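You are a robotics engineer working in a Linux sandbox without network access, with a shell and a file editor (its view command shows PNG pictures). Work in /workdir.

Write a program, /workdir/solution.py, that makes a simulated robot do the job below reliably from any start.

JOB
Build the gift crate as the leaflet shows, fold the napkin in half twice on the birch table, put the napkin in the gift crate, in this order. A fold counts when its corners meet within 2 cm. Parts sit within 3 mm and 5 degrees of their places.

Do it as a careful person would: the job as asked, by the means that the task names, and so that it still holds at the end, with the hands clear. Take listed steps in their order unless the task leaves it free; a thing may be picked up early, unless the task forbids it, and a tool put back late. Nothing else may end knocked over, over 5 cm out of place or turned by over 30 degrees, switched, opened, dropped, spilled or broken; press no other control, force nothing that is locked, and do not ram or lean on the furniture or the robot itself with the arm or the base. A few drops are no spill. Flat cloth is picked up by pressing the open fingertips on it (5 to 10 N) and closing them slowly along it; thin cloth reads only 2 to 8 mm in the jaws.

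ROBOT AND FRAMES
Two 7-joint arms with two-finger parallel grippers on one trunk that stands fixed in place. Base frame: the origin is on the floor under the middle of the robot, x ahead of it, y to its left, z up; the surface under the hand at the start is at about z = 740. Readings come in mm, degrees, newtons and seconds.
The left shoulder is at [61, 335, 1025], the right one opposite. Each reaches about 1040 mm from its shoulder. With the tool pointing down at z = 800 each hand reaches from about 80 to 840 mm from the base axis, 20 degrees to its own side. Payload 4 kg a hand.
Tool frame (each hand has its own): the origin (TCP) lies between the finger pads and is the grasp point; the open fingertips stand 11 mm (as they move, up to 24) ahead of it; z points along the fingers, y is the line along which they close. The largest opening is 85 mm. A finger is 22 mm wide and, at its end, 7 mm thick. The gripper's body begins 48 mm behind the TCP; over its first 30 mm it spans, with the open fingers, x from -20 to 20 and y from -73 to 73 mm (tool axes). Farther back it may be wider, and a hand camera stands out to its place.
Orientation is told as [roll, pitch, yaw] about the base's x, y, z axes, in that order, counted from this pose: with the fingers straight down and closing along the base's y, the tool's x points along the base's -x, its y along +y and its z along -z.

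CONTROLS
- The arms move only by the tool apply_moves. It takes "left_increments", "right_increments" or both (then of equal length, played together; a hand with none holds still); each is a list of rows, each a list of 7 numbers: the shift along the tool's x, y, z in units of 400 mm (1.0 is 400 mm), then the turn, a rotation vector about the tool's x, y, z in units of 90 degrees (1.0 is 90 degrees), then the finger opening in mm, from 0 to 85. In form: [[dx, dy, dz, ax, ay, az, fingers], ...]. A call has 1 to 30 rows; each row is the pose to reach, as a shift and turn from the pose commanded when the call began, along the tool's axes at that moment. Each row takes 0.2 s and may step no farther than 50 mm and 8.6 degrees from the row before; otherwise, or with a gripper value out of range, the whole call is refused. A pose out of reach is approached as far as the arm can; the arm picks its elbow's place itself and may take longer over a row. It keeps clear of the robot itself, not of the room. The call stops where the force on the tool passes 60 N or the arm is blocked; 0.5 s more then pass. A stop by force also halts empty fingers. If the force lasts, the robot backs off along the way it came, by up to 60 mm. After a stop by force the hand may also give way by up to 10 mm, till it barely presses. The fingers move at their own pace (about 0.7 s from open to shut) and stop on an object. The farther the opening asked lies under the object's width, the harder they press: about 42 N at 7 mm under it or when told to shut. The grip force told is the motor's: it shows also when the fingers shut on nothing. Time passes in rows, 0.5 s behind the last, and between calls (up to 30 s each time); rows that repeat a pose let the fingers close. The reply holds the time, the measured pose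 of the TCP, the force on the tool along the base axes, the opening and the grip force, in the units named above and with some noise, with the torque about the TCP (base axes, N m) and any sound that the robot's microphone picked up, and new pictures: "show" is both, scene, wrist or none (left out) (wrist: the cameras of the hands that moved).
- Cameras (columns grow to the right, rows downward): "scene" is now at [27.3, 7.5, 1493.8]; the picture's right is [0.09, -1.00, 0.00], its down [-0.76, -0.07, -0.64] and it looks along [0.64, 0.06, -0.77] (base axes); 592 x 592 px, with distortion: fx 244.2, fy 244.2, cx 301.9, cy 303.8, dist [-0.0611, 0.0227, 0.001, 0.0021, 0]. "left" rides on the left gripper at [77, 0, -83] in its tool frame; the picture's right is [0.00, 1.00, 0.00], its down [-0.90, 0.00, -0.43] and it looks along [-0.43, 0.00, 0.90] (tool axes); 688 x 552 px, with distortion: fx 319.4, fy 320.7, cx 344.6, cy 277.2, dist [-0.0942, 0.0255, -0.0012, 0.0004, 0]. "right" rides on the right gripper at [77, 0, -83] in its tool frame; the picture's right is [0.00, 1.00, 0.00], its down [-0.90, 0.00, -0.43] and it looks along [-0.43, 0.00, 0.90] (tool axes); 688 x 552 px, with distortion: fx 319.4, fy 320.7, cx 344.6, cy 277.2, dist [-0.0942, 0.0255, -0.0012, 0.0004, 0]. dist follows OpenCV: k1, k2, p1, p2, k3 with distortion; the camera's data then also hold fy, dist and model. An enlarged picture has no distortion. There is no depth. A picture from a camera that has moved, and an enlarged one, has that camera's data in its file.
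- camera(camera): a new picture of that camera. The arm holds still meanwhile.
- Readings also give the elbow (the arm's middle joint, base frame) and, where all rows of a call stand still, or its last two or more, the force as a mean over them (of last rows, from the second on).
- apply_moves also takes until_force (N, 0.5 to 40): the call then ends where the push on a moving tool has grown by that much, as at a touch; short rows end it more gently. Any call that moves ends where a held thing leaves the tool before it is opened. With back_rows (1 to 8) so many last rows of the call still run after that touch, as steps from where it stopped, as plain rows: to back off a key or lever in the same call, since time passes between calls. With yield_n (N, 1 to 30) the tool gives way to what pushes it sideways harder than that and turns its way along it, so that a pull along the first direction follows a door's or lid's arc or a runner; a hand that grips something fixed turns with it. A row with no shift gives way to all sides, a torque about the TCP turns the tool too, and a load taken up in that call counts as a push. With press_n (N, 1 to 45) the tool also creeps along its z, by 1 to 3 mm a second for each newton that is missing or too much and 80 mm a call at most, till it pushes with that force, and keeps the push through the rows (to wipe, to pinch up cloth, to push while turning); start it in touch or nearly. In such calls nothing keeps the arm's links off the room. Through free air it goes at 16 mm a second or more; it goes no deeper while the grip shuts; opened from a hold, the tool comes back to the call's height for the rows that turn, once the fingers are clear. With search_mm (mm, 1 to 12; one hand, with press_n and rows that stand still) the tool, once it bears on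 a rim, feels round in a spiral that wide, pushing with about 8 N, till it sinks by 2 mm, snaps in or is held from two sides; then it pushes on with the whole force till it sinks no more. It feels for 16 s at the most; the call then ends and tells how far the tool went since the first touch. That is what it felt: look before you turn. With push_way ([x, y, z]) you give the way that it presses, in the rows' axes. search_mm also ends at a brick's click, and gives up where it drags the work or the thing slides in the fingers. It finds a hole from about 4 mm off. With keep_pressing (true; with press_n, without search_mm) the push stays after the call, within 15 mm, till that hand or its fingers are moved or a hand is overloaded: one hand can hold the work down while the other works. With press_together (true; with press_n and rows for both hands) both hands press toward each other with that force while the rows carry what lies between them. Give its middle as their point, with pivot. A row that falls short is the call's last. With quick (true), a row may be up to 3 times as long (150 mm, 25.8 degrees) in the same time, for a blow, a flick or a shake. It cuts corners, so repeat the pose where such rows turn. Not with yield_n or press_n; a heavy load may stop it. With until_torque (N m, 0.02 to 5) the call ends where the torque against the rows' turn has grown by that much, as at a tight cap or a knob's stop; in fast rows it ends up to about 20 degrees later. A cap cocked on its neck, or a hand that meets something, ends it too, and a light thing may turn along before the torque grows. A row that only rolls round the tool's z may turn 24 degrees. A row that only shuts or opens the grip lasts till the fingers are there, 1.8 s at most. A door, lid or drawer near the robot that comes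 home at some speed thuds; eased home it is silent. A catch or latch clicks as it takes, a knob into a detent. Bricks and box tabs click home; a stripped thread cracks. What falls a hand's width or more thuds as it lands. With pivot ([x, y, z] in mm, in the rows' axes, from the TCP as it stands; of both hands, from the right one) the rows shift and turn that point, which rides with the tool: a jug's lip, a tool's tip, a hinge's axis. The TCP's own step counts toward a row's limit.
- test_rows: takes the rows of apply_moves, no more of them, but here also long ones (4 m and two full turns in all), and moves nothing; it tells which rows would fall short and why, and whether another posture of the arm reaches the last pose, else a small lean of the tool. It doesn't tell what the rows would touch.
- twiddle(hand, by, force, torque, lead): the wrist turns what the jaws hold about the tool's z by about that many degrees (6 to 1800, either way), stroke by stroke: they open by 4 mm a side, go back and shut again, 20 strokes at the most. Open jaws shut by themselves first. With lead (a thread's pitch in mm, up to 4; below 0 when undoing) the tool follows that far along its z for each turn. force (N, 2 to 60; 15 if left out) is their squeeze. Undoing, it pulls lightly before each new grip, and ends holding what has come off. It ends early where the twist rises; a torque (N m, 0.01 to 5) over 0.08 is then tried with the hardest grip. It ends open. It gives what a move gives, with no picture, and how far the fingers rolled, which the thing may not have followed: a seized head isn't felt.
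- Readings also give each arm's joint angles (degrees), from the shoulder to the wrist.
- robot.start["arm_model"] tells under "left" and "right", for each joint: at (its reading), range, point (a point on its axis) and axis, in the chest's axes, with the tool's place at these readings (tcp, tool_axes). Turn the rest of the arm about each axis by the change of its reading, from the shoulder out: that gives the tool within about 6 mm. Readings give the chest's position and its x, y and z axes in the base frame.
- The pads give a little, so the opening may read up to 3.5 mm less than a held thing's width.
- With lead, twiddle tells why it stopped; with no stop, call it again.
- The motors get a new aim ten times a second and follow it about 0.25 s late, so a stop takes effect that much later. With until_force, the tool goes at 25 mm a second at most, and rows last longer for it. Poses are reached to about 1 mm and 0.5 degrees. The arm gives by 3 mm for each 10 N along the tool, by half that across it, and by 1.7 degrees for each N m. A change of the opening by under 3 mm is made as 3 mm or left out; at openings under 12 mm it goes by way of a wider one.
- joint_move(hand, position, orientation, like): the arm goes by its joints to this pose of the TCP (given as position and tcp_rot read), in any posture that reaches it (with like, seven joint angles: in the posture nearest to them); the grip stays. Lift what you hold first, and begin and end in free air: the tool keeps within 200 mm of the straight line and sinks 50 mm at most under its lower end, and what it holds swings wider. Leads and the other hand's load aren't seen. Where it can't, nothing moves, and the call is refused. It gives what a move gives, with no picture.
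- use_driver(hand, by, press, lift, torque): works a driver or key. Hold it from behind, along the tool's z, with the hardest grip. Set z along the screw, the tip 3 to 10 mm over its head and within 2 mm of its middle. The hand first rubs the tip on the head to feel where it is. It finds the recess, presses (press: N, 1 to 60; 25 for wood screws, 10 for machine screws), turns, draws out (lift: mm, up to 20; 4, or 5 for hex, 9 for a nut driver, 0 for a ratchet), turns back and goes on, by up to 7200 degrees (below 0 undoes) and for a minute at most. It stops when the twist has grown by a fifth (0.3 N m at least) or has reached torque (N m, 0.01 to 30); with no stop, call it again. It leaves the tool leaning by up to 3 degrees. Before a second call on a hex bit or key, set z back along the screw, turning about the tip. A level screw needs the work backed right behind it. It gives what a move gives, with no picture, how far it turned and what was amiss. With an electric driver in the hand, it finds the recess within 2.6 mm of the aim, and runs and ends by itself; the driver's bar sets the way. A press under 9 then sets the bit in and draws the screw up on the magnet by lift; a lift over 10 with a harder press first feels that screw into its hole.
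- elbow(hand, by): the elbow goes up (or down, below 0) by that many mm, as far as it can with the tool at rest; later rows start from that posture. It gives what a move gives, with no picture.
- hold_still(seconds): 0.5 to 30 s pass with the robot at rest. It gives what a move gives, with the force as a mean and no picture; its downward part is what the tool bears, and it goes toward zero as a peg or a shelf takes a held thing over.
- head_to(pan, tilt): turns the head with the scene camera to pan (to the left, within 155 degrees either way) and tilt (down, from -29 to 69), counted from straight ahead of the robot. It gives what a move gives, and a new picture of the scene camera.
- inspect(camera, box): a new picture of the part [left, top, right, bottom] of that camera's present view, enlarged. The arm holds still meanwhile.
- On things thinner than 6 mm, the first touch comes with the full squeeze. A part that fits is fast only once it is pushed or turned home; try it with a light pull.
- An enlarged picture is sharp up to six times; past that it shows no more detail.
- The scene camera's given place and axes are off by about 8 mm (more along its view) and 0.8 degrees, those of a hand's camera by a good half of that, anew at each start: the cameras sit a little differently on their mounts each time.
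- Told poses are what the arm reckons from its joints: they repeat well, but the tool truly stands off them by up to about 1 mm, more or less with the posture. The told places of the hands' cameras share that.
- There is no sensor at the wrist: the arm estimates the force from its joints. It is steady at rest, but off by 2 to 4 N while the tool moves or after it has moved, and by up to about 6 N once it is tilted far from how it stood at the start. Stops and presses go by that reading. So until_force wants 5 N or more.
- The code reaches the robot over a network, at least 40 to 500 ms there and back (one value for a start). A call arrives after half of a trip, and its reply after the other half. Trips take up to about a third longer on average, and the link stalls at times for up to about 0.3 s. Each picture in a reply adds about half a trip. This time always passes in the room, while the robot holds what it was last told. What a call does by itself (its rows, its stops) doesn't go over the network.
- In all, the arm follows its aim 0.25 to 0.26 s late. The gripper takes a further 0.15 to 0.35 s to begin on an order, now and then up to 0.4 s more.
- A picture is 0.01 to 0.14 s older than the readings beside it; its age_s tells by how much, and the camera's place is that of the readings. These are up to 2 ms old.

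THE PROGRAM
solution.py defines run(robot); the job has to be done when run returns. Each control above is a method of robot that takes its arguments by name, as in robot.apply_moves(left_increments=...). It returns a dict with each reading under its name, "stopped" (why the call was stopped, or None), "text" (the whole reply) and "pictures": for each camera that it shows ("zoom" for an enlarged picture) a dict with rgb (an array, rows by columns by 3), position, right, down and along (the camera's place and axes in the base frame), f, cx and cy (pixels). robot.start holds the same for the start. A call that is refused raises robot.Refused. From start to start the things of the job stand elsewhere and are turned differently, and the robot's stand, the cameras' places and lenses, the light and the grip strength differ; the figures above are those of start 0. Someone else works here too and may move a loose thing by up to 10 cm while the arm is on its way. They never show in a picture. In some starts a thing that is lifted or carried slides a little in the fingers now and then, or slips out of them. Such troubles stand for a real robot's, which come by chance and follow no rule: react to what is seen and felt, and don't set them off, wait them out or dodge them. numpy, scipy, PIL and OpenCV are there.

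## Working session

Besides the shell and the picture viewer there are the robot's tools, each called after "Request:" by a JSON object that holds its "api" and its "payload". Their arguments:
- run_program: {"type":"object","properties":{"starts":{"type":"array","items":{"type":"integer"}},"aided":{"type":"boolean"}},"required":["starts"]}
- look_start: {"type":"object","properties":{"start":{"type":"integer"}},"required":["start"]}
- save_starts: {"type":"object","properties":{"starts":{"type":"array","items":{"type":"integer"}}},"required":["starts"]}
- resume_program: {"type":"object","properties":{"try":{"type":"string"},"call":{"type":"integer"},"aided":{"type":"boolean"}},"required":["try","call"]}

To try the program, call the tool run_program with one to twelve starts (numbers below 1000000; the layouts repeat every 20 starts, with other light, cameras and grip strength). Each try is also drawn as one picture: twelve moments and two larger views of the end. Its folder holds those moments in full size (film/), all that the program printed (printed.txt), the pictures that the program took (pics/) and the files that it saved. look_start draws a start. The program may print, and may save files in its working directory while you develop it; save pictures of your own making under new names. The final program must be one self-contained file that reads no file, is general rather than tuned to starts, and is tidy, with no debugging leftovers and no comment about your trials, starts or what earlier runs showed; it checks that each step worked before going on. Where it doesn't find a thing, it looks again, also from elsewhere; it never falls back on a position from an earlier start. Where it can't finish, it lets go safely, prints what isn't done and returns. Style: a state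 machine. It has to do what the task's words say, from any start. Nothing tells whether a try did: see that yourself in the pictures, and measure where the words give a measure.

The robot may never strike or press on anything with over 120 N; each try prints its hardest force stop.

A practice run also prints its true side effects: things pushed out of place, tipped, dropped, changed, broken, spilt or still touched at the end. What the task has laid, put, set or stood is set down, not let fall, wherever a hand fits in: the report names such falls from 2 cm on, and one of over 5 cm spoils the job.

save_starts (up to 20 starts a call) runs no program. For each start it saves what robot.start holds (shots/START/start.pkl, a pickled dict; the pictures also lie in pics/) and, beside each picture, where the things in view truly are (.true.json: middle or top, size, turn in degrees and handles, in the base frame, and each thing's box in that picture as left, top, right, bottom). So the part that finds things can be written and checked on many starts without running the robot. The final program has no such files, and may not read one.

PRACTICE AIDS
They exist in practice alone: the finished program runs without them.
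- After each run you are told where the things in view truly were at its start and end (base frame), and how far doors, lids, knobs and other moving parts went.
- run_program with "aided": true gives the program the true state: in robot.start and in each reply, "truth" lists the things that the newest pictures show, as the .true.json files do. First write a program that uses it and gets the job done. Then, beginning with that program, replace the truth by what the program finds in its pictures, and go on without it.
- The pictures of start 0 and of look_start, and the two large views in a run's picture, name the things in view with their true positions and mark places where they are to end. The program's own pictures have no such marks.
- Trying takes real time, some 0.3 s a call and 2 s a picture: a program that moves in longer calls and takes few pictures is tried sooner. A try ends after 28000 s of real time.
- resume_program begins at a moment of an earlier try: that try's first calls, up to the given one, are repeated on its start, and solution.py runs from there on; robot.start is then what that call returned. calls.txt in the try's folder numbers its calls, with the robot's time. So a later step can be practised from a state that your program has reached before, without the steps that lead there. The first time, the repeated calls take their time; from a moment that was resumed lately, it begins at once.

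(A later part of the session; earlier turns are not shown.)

View /workdir/v/a.png

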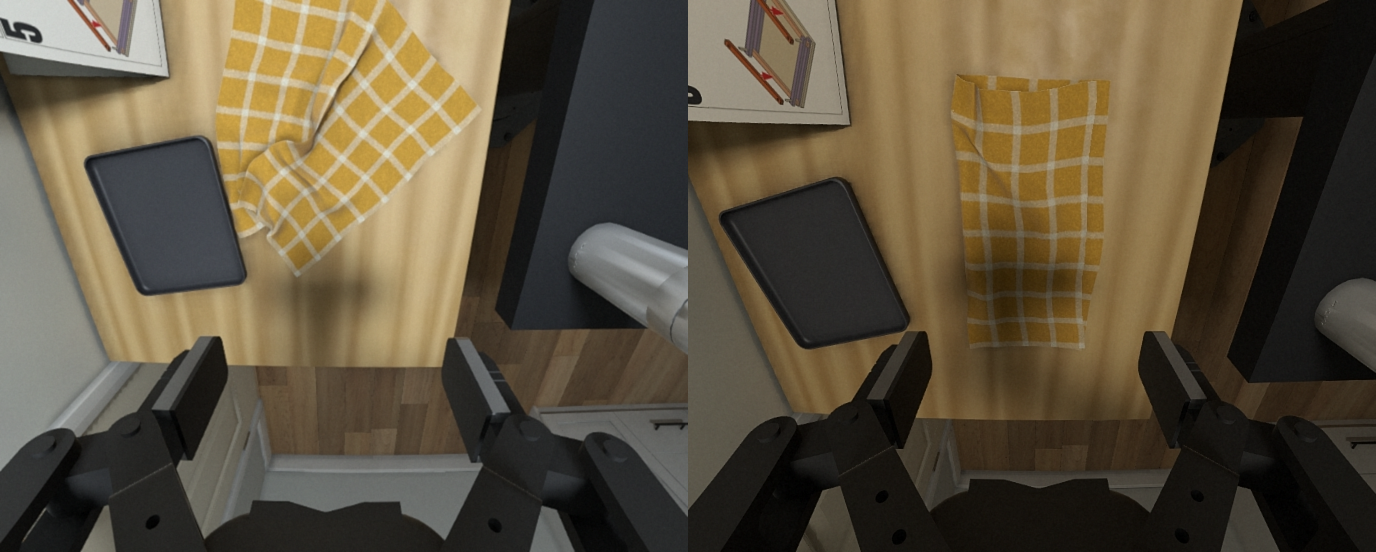

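```bash
cd /workdir; wc -l src/*.py; cat src/g_fold.py
```

```text
   366 src/a_core.py
   268 src/b_slats.py
   221 src/c_crate.py
   150 src/d_cloth.py
   396 src/f_build.py
   550 src/g_fold.py
   133 src/z_run.py
  2084 total


# ---------------------------------------------------------------- folding the napkin

LEAST_PINCH = 1.25      # the jaws read at least this much with a sure hold on the cloth
SPREAD_SIDE = 284.0     # the square to whose corners the fingertips draw the napkin

PINCH_OPENING, PINCH_PRESS = 33.0, 7.0
GRIP_BACK, HALF_INSET, SHORT, NEARER, Q_BACK, QUARTER_INSET, END = 86, 30, 32, 7, 76, 43, 43
SKEW = (1, 4.5)
OVERHANG, FROM_CORNER = 28, 60
STRETCH, PINCH_INSET, BRUSH, BY_STRIPE = 9, 17, 20, True
FOUR_LAYERS = (2.65, 6.0)
HALF_PRESS, QUARTER_PRESS = (2, 7), (3, 7)


def rolled(yaw, roll):
    """The tool's axes with the fingers closing across a yaw, and the hand tipped to the left."""
    return turn(heading(yaw), -roll) @ tool_axes(yaw + 180)


def gap_between(first, second):
    """The least room between two hands at these poses."""
    a, b = (position + HAND_BALLS[:, :3] @ axes.T for position, axes in (first, second))
    return float((np.linalg.norm(a[:, None] - b, axis=-1) - HAND_BALLS[:, 3] - HAND_BALLS[:, 3:]).min())


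class Carry:
    """Both hands with cloth between their fingertips.

    A stop is their middle, then the yaw of the line from the right one to the left, and their span.
    """

    def __init__(self, left, right):
        self.hands = (left, right)
        self.stop = np.hstack([(left.tip + right.tip) / 2, yaw_of(left.tip - right.tip), dist(left.tip[:2], right.tip[:2])])
        self.own_axes = [turn(UP, -self.yaw) @ hand.axes for hand in self.hands]

    @property
    def middle(self):
        return self.stop[:3]

    @property
    def yaw(self):
        return self.stop[3]

    @property
    def span(self):
        return self.stop[4]

    def poses(self, stop):
        yaw, span = stop[3:]
        return [hand.within_reach(stop[:3] + heading(yaw) * hand.sign * span / 2, turn(UP, yaw) @ axes)
                for hand, axes in zip(self.hands, self.own_axes)]

    def go(self, *stops, step=12.0):
        """Through the stops; what a stop leaves out stays as it was."""
        poses = []
        for middle, *rest in stops:
            stop = np.array([*middle, *rest, *self.stop[3 + len(rest):]])
            count = int(max(dist(stop[:3], self.middle) / 45, abs(stop[3] - self.yaw) / 10)) + 1
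            poses += [self.poses(between) for between in np.linspace(self.stop, stop, count + 1)[1:]]
            self.stop = stop
        go_together(self.hands, poses, step)
        dbg('carried', self.stop.round(), [h.width for h in self.hands], [h.reply[h.side + '_ft_force'][1] for h in self.hands], tc(self.hands[0].robot) if self.stop[2] > 800 else '')

    @property
    def firm(self):
        return min(hand.width for hand in self.hands) > LEAST_PINCH


class Folder:
    """The states that fold the napkin and lay it in the crate. Each returns the state that follows."""

    def __init__(self, work):
        self.work, self.left, self.right = work, work.left, work.right
        self.hands = (self.left, self.right)
        self.near_edge = self.left_edge = None      # the table's
        self.lane = self.fold_lane = None           # the y at which the napkin is spread, and laid once folded
        self.tray = self.bundle = self.carry = None
        self.half = self.left_end = self.quarter_at = self.off_middle = None
        self.open_side = 180                        # the yaw toward which the quarter shows four loose edges

    # -- seeing

    def over_table(self, x, y, height):
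        return np.array([x, y, self.work.table_z + height])

    def from_edge(self, ahead, y, height):
        return self.over_table(self.near_edge + ahead, y, height)

    def travel(self, hand, pose, opening=None):
        self.work.travel(hand, pose, self.work.table_z + CARRY_HEIGHT, opening)

    def park_right(self):
        self.work.keep_posture(self.right)
        self.travel(self.right, (self.over_table(400, self.work.crate.middle[1] - 330, 320), tool_axes(-90)), 60)

    def look_at(self, point, yaw, distance, opening=85):
        self.travel(self.left, self.left.within_reach(point, tool_axes(yaw), distance), opening)
        return self.left.look()

    def cloth_in(self, view, height=2.0):
        work = self.work
        grid = Grid((self.near_edge - 30, work.crate.middle[1]), (self.near_edge + 600, self.left_edge + 70),
                    work.table_z + height, 1.0)
        return Cloth(view, grid, ~work.crate.covers(grid.points) & (work.stand.gap_to(grid.points) > 0))

    def survey(self, point, distance, height=2.0):
        """The napkin as the left hand sees it from above a place."""
        self.park_right()
        self.work.keep_posture(self.left)
        cloth = self.cloth_in(self.look_at(point - [0, 30, 0], 90, distance), height)
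        dbg('cam', cloth.view.picture['position'])
        dbg('survey', round(cloth.area), cloth.count, cloth.fields.shape[:2], cloth.middle.round(), round(cloth.yaw), round(cloth.size(cloth.ahead)), round(cloth.size(cloth.aside)), tl())
        return cloth

    # -- handling

    def on_table(self, hand, point, yaw, opening):
        """The pose with both open fingertips on the table; the hand leans if the arm needs it."""
        for lean in sorted(range(-30, 31, 2), key=abs):
            axes = tool_axes(yaw, lean)
            pose = (at_height(point, self.work.table_z) - axes[:, 2] * fingertip_reach(opening), axes)
            if hand.reaches(*pose):
                return pose
        raise Trouble("the napkin is out of reach")

    def hover(self, poses, opening):
        """Brings the hands over their poses, each from its own side."""
        room = max(0.0, 300 - (poses[0][0][1] - poses[1][0][1])) / 2
        dbg('hands gap', gap_between(*poses))
        for hand, (position, axes) in zip(self.hands, poses):
            beside = at_height(position, self.work.table_z + CARRY_HEIGHT) + [0, hand.sign * room, 0]
            self.travel(hand, hand.within_reach(beside, axes, 0), opening)
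        go_together(self.hands, [[raised(pose, 60) for pose in poses]], 25)

    def touch_down(self, poses, height):
        go_together(self.hands, [[raised(pose, height) for pose in poses]], 20)
        for hand, pose in zip(self.hands, poses):
            hand.settle(*raised(pose, height))
            hand.feel(*raised(pose, -8), 5)

    def pinch(self, cloth, points):
        """Presses the open fingertips on the cloth and shuts them along it in stages. Tells whether both hold it."""
        yaw = yaw_of(points[0] - points[1])
        dbg('pinch at', np.round(points, 1)[:, :2].tolist())
        poses = [self.on_table(hand, point, yaw + own, PINCH_OPENING)
                 for hand, point, own in zip(self.hands, points, (0, -180))]
        self.hover(poses, PINCH_OPENING)
        if not cloth.still_shows_in(self.left.look()):
            self.withdraw()
            return False
        self.touch_down(poses, 14)
        widths = [*np.linspace(PINCH_OPENING, 20, 6), 20, 20, 20, *np.linspace(20, 12, 6)[1:], *[12] * 4, *[0] * 5]
        rows = [[0.0] * 6 + [float(width)] for width in widths]
        reply = self.work.robot.apply_moves(left_increments=rows, right_increments=rows, press_n=PINCH_PRESS)
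        for hand in self.hands:
            hand.note(reply)
            hand.opening = 0.0
        dbg('pinch', [h.width for h in self.hands], tc(self.work.robot))
        self.carry = Carry(*self.hands)
        if not self.carry.firm:
            self.let_go()
            return False
        return True

    def shove_up(self, cloth, edge, outward, yaw, inset, thickness, press, widths_ok):
        """With one fingertip on the cloth, the other shoves its edge up against it. Tells whether four layers are held.

        The hand rolls as the fingers near each other, so that the outer one keeps to the table.
        """
        left, opening = self.left, inset + 10.0
        level = self.on_table(left, edge, nearest_turn(yaw_of(outward) + 90, yaw, 180), opening)[1]
        inner = at_height(edge - outward * inset, self.work.table_z + thickness)

        def pose_at(width):
            roll = turn(np.cross(UP, outward), np.degrees(np.arcsin(thickness / (width + 7))))
            return inner + roll @ (outward * width / 2 - level[:, 2] * fingertip_reach(width)), roll @ level

        start = pose_at(opening)
        self.travel(left, raised(start, 60), opening)
        if not cloth.still_shows_in(left.look()):
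            return False
        left.go(raised(start, 18), step=15)
        left.settle(*raised(start, 18))
        left.feel(*raised(start, -8), 5)
        widths = [opening, *np.linspace(opening, 12, int((opening - 12) / 3.2) + 1), *[12] * 3, *[0] * 5]
        rows = []
        for reached, left.opening in zip(widths, widths[1:]):
            position, axes = pose_at(max(reached, 12))
            rows.append(left.row((position + left.position - start[0], axes)))
        left.note(self.work.robot.apply_moves(left_increments=rows, press_n=press))
        dbg('plough', left.width, left.tip.round(1), tc(self.work.robot))
        if widths_ok[0] < left.width < widths_ok[1]:
            return True
        left.grip(36)
        left.go(raised(left.pose, 40), step=12)
        along = np.cross(UP, outward)
        self.pat([at_height(edge - outward * 9 + along * k, self.work.table_z) for k in (45, 25, -35, -55)],
                 nearest_turn(yaw_of(outward), 135, 180))
        dbg('plough undone', tc(self.work.robot))
        return False

    def pat(self, points, yaw):
        """Presses the open fingertips down at these points; the arm's give makes about 12 N of it."""
        left = self.left
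        poses = [left.within_reach(point, tool_axes(yaw), fingertip_reach(PINCH_OPENING)) for point in points]
        self.work.travel(left, raised(poses[0], 32), min(left.position[2], poses[0][0][2] + 90), PINCH_OPENING)
        for pose in poses:
            left.go(raised(pose, 32))
            left.command([raised(pose, height) for height in (20, 10, 4, *[-1.5] * 5, 8, 20, 32)])

    def withdraw(self):
        """Both hands up, then apart."""
        up = [hand.tip + UP * max(0.0, self.work.table_z + 95 - hand.tip[2]) for hand in self.hands]
        room = np.array([0, max(0.0, 260 - (up[0][1] - up[1][1])) / 2, 0])
        go_together(self.hands, [[hand.within_reach(tip + room * hand.sign * share, hand.axes)
                                  for hand, tip in zip(self.hands, up)] for share in (0, 1)], 20)

    def let_go(self, brush=UP):
        for hand in self.hands:
            hand.opening = 36.0
        command_all({hand: [hand.pose] * 3 for hand in self.hands})
        go_together(self.hands, [[(hand.position + brush, hand.axes) for hand in self.hands]], 6)
        self.withdraw()

    def draw_apart(self, starts, ends):
        """Presses the shut fingertips on two points of the cloth and slides them to others."""
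        def poses_at(points, lean):
            return [hand.within_reach(at_height(point, self.work.table_z), turn(heading(0), -hand.sign * lean) @ tool_axes(yaw))
                    for hand, point, yaw in zip(self.hands, points, (150, -90))]

        leans = [lean for lean in (0, 12, 24, 36) if gap_between(*poses_at(starts, lean)) > 0]
        if not leans:
            raise Trouble("the napkin's corners lie too close together")
        starts, ends = poses_at(starts, leans[0]), poses_at(ends, 0)
        self.hover(starts, 0)
        self.touch_down(starts, 28)
        ways = [hand.way(start, end) for hand, start, end in zip(self.hands, starts, ends)]
        count = int(max(max(dist(start[0], end[0]) / 12, angle / 5)
                        for start, end, (_, angle) in zip(starts, ends, ways))) + 1
        for shares in np.array_split(np.linspace(0, 1, count + 1)[1:], count // 26 + 1):
            if command_all({hand: [raised(pose_at(share), hand.tip[2] - self.work.table_z) for share in shares]
                            for hand, (pose_at, _) in zip(self.hands, ways)}, press_n=5):
                raise Interrupted(self.left.stopped)
        dbg('dragged', [h.tip.round() for h in self.hands])
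        self.withdraw()

    def spread_corners(self):
        """The corners of the square to which the napkin is drawn, clear of the tray: two near, two far."""
        far = np.array([self.from_edge(318, self.lane + hand.sign * SPREAD_SIDE / 2, 0) for hand in self.hands])
        while self.tray.gap_to(np.linspace(*far, 30)).min() < 24:
            far[:, 0] -= 1
        return far - [SPREAD_SIDE, 0, 0], far

    # -- states: out of the tray

    def get_to_know(self):
        """Sets the left camera right by the crate's pegs, and finds the table's edges."""
        work, left = self.work, self.left
        mark(work.robot, 'built')
        self.park_right()
        left.take_posture(self.over_table(430, 300, 320), 90)
        inside = self.over_table(420, work.crate.middle[1] + 370, 0)
        view = self.look_at(inside, 90, 360)
        view.cast = left.cast = colour_cast(view, inside)
        dbg('cast', left.cast)
        views = [self.look_at(work.crate.middle + UP * PEG_HEIGHT, yaw, distance, 0)
                 for yaw, distance in ((20, 330), (0, 140), (90, 230), (180, 130), (225, 310))]
        mount, stray = calibrate_on_pegs(views, work.crate)
        dbg('mount L', mount, stray)
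        if stray > 1.2:
            left.take_posture(self.over_table(430, 400, 320), 90)
            work.locate_crate(self.right, len(LEAFLET), -90)
            return self.get_to_know
        left.mount = mount
        view.set_mount(mount)
        self.near_edge = inside[0] - table_edge(view, inside, heading(180), 245)
        inside = self.from_edge(170, inside[1] + 200, 0)
        self.left_edge = inside[1] + table_edge(view, inside, heading(90), 230) - 4.5
        crate_end = work.crate.pegs()[:, 1].max() + 20
        self.lane = max(crate_end + 215, min(self.left_edge - 280, 335))
        self.fold_lane = max(crate_end + 205, 230)
        dbg('edges', self.near_edge, self.left_edge, self.lane)
        self.bundle = self.cloth_in(view, 25).middle
        return self.draw_out

    def draw_out(self):
        """Takes the bundle by a crest of its near edge and draws it out of the tray, toward the robot."""
        left = self.left
        view = self.look_at(at_height(self.bundle, self.work.table_z + TRAY_HEIGHT), 180, 200)
        cloth = self.cloth_in(view, 22)
        self.tray, fit = find_tray(view, at_height(cloth.middle, self.work.table_z + TRAY_HEIGHT), 25)
        ahead, aside = heading(self.tray.yaw), heading(self.tray.yaw + 90)
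        dbg('tray', self.tray.middle, self.tray.yaw, fit, 'cloth', (cloth.middle - self.tray.middle) @ turn(UP, self.tray.yaw), cloth.yaw - self.tray.yaw, cloth.area)
        crest = self.tray.middle - ahead * 68 + aside * (14, -30, 55)[(self.work.visits["draw_out"] - 1) % 3]
        axes = tool_axes(self.tray.yaw + 180)
        pose = left.within_reach(at_height(crest, self.work.table_z + 20), axes)
        self.travel(left, raised(pose, 70), 50)
        if not cloth.still_shows_in(left.look()):
            return self.take_stock
        left.go(pose, step=12)
        left.opening = 0.0
        left.note(self.work.robot.apply_moves(left_increments=[[0.0] * 6 + [float(w)] for w in (42, 34, 26, 18, 0, 0, 0)]))
        dbg('snatch', left.width)
        if left.width < LEAST_PINCH:
            left.grip(50)
            left.go(raised(pose, 70), step=18)
            return self.take_stock
        tips = [self.over_table(*crest[:2], 45), self.over_table(*(crest - ahead * 70)[:2], 35),
                self.from_edge(40, self.lane, 25), self.from_edge(40, self.lane, 5)]
        left.go(*(left.within_reach(tip, axes) for tip in tips), step=15)
        left.grip(40)
        left.go(left.within_reach(left.tip + UP * 90, axes), step=18)
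        return self.spread_near

    def spread_near(self):
        """Draws the two near corners apart; where room is short, they go over the table's edge."""
        cloth = self.survey(self.from_edge(180, self.lane + 30, 0), 330)
        ends = self.spread_corners()[0]
        overhang = max(0.0, self.near_edge + 22 - ends[0, 0])
        self.draw_apart([cloth.farthest(yaw, 15, cloth.farthest(yaw, 15)[0] + overhang) for yaw in (125, 235)],
                        ends + [overhang, 0, 0])
        return self.spread_far

    def spread_far(self):
        """Draws the two far corners apart and away, which also rolls out what is tucked under at the near ones."""
        cloth = self.survey(self.from_edge(180, self.lane + 30, 0), 330)
        self.draw_apart([cloth.farthest(yaw, 15) for yaw in (45, -45)], self.spread_corners()[1])
        return self.pinch_middle

    # -- states: the folds

    def pinch_middle(self):
        """Pinches the open napkin at both ends of its middle line."""
        cloth = self.survey(self.from_edge(170, self.lane, 0), 300)
        mark(self.work.robot, 'flat')
        rows, columns = cloth.fields.shape[:2]
        hangs_over = cloth.border(cloth.middle, -cloth.ahead)[0] < self.near_edge + 12
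        if columns != 8 or not 8 - hangs_over <= rows <= 8 or cloth.count < 46:
            return self.spread_near
        on_stripe = cloth.fields[-5:-3].mean(0)
        on_stripe = on_stripe[np.isfinite(on_stripe[:, 0])]
        if len(on_stripe) < 6:
            return self.spread_near
        to_hem = -cloth.ahead if hangs_over else cloth.to_hem(cloth.ahead)
        hem_beside, points = cloth.to_hem(cloth.aside), []
        for rough, outward, nearer in zip(on_stripe[[-1, 0]], (cloth.aside, -cloth.aside), SKEW):
            middle = cloth.stripe(cloth.border(rough, outward) - outward * FIELD / 2, cloth.ahead)
            middle = middle + to_hem * STRIPE / 2 - cloth.ahead * nearer
            points.append(cloth.border(middle, outward) - outward * (PINCH_INSET - STRIPE * (hem_beside @ outward > 0)))
        return self.lay_half if self.pinch(cloth, points) else self.pinch_middle

    def lay_half(self):
        """Lifts the napkin, so that it hangs in halves, and draws it over the table's edge onto the top."""
        carry, start = self.carry, self.carry.middle
        carry.go((start + UP * 20, carry.yaw, min(309 + STRETCH - 2 * PINCH_INSET, carry.span + STRETCH)), (start + UP * 70,))
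        if not carry.firm:
            carry.go((start + UP * 5,))
            self.let_go()
            return self.spread_near
        carry.go((start + UP * 185,))
        carry.go((self.from_edge(-15, self.fold_lane, 185), 90), step=18)
        carry.go(*((self.from_edge(ahead, self.fold_lane, height),)
                   for ahead, height in ((-15, 60), (25, 25), (120, 14), (262, 6))))
        self.let_go(np.array([BRUSH, 0, 4]))
        return self.pinch_half

    def pinch_half(self):
        """Takes both layers of the half at the middle of its right end."""
        cloth = self.survey(self.from_edge(190, self.fold_lane, 0), 260, 3)
        mark(self.work.robot, 'half')
        if cloth.fields.shape[1] != 8 or cloth.count < 27:
            raise Trouble("the half is untidy")
        ahead, aside = cloth.ahead, cloth.aside
        self.work.progress = "the crate is built and the napkin is folded once"
        ends = []
        for outward in (aside, -aside):
            crease = cloth.border(cloth.middle + outward * 120, ahead)
            on_stripe = cloth.stripe(crease - ahead * 72, ahead)
            ends.append(cloth.border(on_stripe - ahead * (GRIP_BACK - 73) if BY_STRIPE else crease - ahead * GRIP_BACK, outward, 8))
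            dbg('top length', (crease - cloth.stripe(crease - ahead * 75, ahead)) @ ahead)
        ends[0] = ends[0] + aside * STRIPE * (cloth.to_hem(aside) @ aside > 0)
        recess = (cloth.stripe(ends[1] + aside * 39 - ahead * 12, aside) - ends[1]) @ aside - FIELD - STRIPE / 2
        dbg('ends', ends, 'recess', round(recess, 1))
        recess = float(np.clip(recess, 0, 7))
        self.half, self.left_end = cloth, ends[0] - aside * recess / 2
        held = self.shove_up(cloth, ends[1], -aside, 180, HALF_INSET + recess, *HALF_PRESS, FOUR_LAYERS)
        return self.lay_quarter if held else self.pinch_half

    def lay_quarter(self):
        """Carries the right end over to the left one, lets go, and strokes out the strip that was pinched."""
        left, ahead, aside = self.left, self.half.ahead, self.half.aside
        start, axes = left.tip, left.axes
        end = self.left_end - aside * SHORT - ahead * NEARER
        arc = [left.within_reach(at_height(start + (end - start) * share, self.work.table_z + height), axes)
               for share, height in ((0.04, 30), (0.25, 90), (0.5, 130), (0.6, 122), (0.8, 75), (0.93, 35), (1, 20))]
        left.go(*arc, step=12)
        dbg('over', left.width, tc(self.work.robot))
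        left.grip(36)
        left.go(*(left.within_reach(left.tip + aside * out + UP * up, left.axes)
                  for out, up in ((20, 3), (35, 20), (35, 50))), step=10)
        dbg('QUARTER', tc(self.work.robot))
        return self.smooth_quarter

    def smooth_quarter(self):
        """Pats down the edge that the fingers have bent up."""
        cloth = self.survey(self.left_end - self.half.aside * 45, 200, 5)
        edge = cloth.border(cloth.middle, cloth.aside, 50) - cloth.aside * 8
        self.pat([at_height(edge + cloth.ahead * along, self.work.table_z) for along in (45, 25, -35, -55)], cloth.yaw + 90)
        dbg('patted', 1, tc(self.work.robot))
        self.quarter_at, self.open_side = cloth.middle, 180
        return self.slide_to_edge

    # -- states: into the crate

    def slide_to_edge(self):
        """Slides and turns the quarter under the open fingertips, till its open side stands out over the left edge."""
        left, opening, inset = self.left, 70.0, 55.0
        cloth = self.survey(self.quarter_at + [0, 30, 0], 200, 5)
        mark(self.work.robot, 'quarter')
        self.work.progress = "the crate is built and the napkin is folded twice"
        self.quarter_at = cloth.middle
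        facing = nearest_turn(cloth.yaw, self.open_side, 90)
        spot = cloth.border(cloth.middle, heading(facing), 40) - heading(facing) * inset
        goal = self.from_edge(125, self.left_edge + OVERHANG - inset, 5)
        start, end = (left.within_reach(point - UP * 2, tool_axes(yaw), fingertip_reach(opening))
                      for point, yaw in ((spot, facing), (goal, 90)))
        self.travel(left, raised(start, 60), opening)
        if not cloth.still_shows_in(left.look()):
            return self.slide_to_edge
        left.go(raised(start, 16), step=15)
        left.feel(*raised(start, -8), 5)
        left.command(left.path([raised(end, left.position[2] - start[0][2])], max(8.0, dist(spot, goal) / 28), 5), press_n=4)
        left.go(raised(left.pose, 70), step=12)
        dbg('slid', left.tip.round(), tc(self.work.robot))
        self.quarter_at, self.open_side = goal - [0, 20, 0], 90
        return self.take_by_faces

    def take_by_faces(self):
        """Grips what stands out over the edge, with one finger above it and one below."""
        left, opening = self.left, 56.0
        cloth = self.survey(self.quarter_at, 200, 4)
        self.quarter_at = cloth.middle
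        overhang = cloth.border(cloth.middle, cloth.aside, 40)[1] - self.left_edge
        dbg('overhang', overhang)
        if abs(overhang - OVERHANG) > 10 or abs(cloth.yaw) > 8:
            return self.slide_to_edge
        corner = cloth.border(cloth.middle + cloth.aside * 30, cloth.ahead, 20)
        edge = self.over_table(corner[0] - FROM_CORNER, self.left_edge, 0)
        self.off_middle, axes = edge[0] - cloth.middle[0], rolled(0, 45)

        def lower_tip_at(beyond, height, width=opening):
            return edge + [0, beyond, height] + axes @ [0, width / 2, -fingertip_reach(width)], axes

        self.travel(left, left.within_reach(edge + UP * 130, rolled(0, 0)), opening)
        if not cloth.still_shows_in(left.look()):
            return self.take_by_faces
        left.go(lower_tip_at(38, 25), step=20)
        left.go(lower_tip_at(38, -32), step=10)
        if left.feel(*lower_tip_at(6, -32), 9):
            dbg('edge touched', st(left))
            edge[1] += left.position[1] - lower_tip_at(0, -32)[0][1]
        left.go(lower_tip_at(6, -4), step=5)
        rows = []
        for left.opening in (48, 40, 32, 24, 16, 12, 0, 0, 0):
            rows.append(left.row(lower_tip_at(6, 0, max(left.opening, 4))))
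        left.note(self.work.robot.apply_moves(left_increments=rows))
        dbg('faces', left.width, left.tip - edge, left.reply['left_ft_force'], tc(self.work.robot))
        if left.width > 2.3:
            return self.lay_in_crate
        left.grip(opening)
        left.go(lower_tip_at(6, -32), lower_tip_at(38, -32), lower_tip_at(38, 25), step=10)
        return self.take_by_faces

    def lay_in_crate(self):
        """Hangs the quarter into the crate, with its crease on the right, and lays it down toward the left."""
        work, left, start = self.work, self.left, self.left.tip

        def over_crate(beside, height, roll=0):
            yaw = nearest_turn(work.crate.yaw, 0, 90)
            tip = work.crate.middle + heading(yaw) * self.off_middle + heading(yaw + 90) * beside + UP * height
            return left.within_reach(tip, rolled(yaw, roll))

        left.go(*(left.within_reach(start + [0, -back, up], rolled(0, roll))
                  for back, up, roll in ((4, 25, 45), (45, 100, 30), (100, 185, 0))), step=13)
        dbg('hang', left.width, tc(work.robot))
        left.go(over_crate(160, 195), step=20)
        seen, fit = find_crate(left.look(), Grid(work.crate.middle - 260, work.crate.middle + 260, work.crate.middle[2], 2.5),
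                               len(LEAFLET), work.crate.yaw)
        dbg('refind', seen.middle - work.crate.middle, seen.yaw - work.crate.yaw, fit)
        if fit > 0.5 and dist(seen.middle, work.crate.middle) > 12:
            work.crate = seen
        left.go(over_crate(-105, 195), step=20)
        dbg('hang', left.width, tc(work.robot))
        left.go(*(over_crate(*stop) for stop in ((-105, 170, 0), (-68, 138, 4), (-30, 100, 8), (10, 62, 11),
                                                 (44, 28, 15), (58, 9, 15))), step=12)
        dbg('down', left.width, tc(work.robot))
        left.grip(20)
        left.go(over_crate(64, 19, 15), over_crate(64, 90, 15), step=8)
        dbg('IN', tc(work.robot), work.crate.middle, work.crate.yaw)
        return self.check_crate

    def check_crate(self):
        """The napkin has to lie flat between the walls, and these as they were built."""
        work = self.work
        view = self.look_at(work.crate.middle, 90, 200)
        dbg('cam', view.picture['position'])
        grid = Grid(work.crate.middle - 150, work.crate.middle + 150, work.crate.middle[2] + 5, 1.0)
        cloth = Cloth(view, grid, work.crate.covers(grid.points, -18))
        dbg('END', tl())
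        dbg('in crate', cloth.area, cloth.count, cloth.size(cloth.ahead), cloth.size(cloth.aside))
        if cloth.area < 5000:
            return self.take_stock
        work.note_progress("the napkin lies in the crate")
        return None

    # -- states: after a mishap

    def take_stock(self):
        """Looks for the napkin, and goes on from the shape in which it lies."""
        work = self.work
        cloth = self.survey(self.from_edge(240, self.lane + 30, 0), 370)
        if cloth.area < 5000:
            return self.check_crate
        if not self.tray or self.tray.gap_to(cloth.middle) < 0:
            self.bundle = cloth.middle
            return self.draw_out
        if cloth.fields.shape[:2] == (4, 4):
            self.quarter_at = cloth.middle
            return self.slide_to_edge
        return self.pinch_half if cloth.fields.shape[:2] == (4, 8) else self.spread_near

    def recover(self):
        """After a stopped move: draws what is still held onto the table and lets go."""
        work = self.work
        dbg(st(self.left)); dbg(st(self.right))
        for h in self.hands: dbg('int',[l for l in h.reply['text'].split('\n') if 'row' in l]); h.look()
        holding = [hand for hand in self.hands if hand.opening == 0 and hand.width > LEAST_PINCH]
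        if len(holding) == 1 and self.tray:
            hand, other = sorted(self.hands, key=lambda hand: hand not in holding)
            work.reset_arm(other)
            height = max(20.0, hand.tip[2] - work.table_z)
            hand.go(*(hand.within_reach(self.from_edge(*stop), hand.axes)
                      for stop in ((150, self.lane, height), (300, self.lane, 15))), step=15)
        work.let_go_safely()
        for hand in self.hands:
            work.reset_arm(hand)
        return self.take_stock if self.lane else self.get_to_know
```

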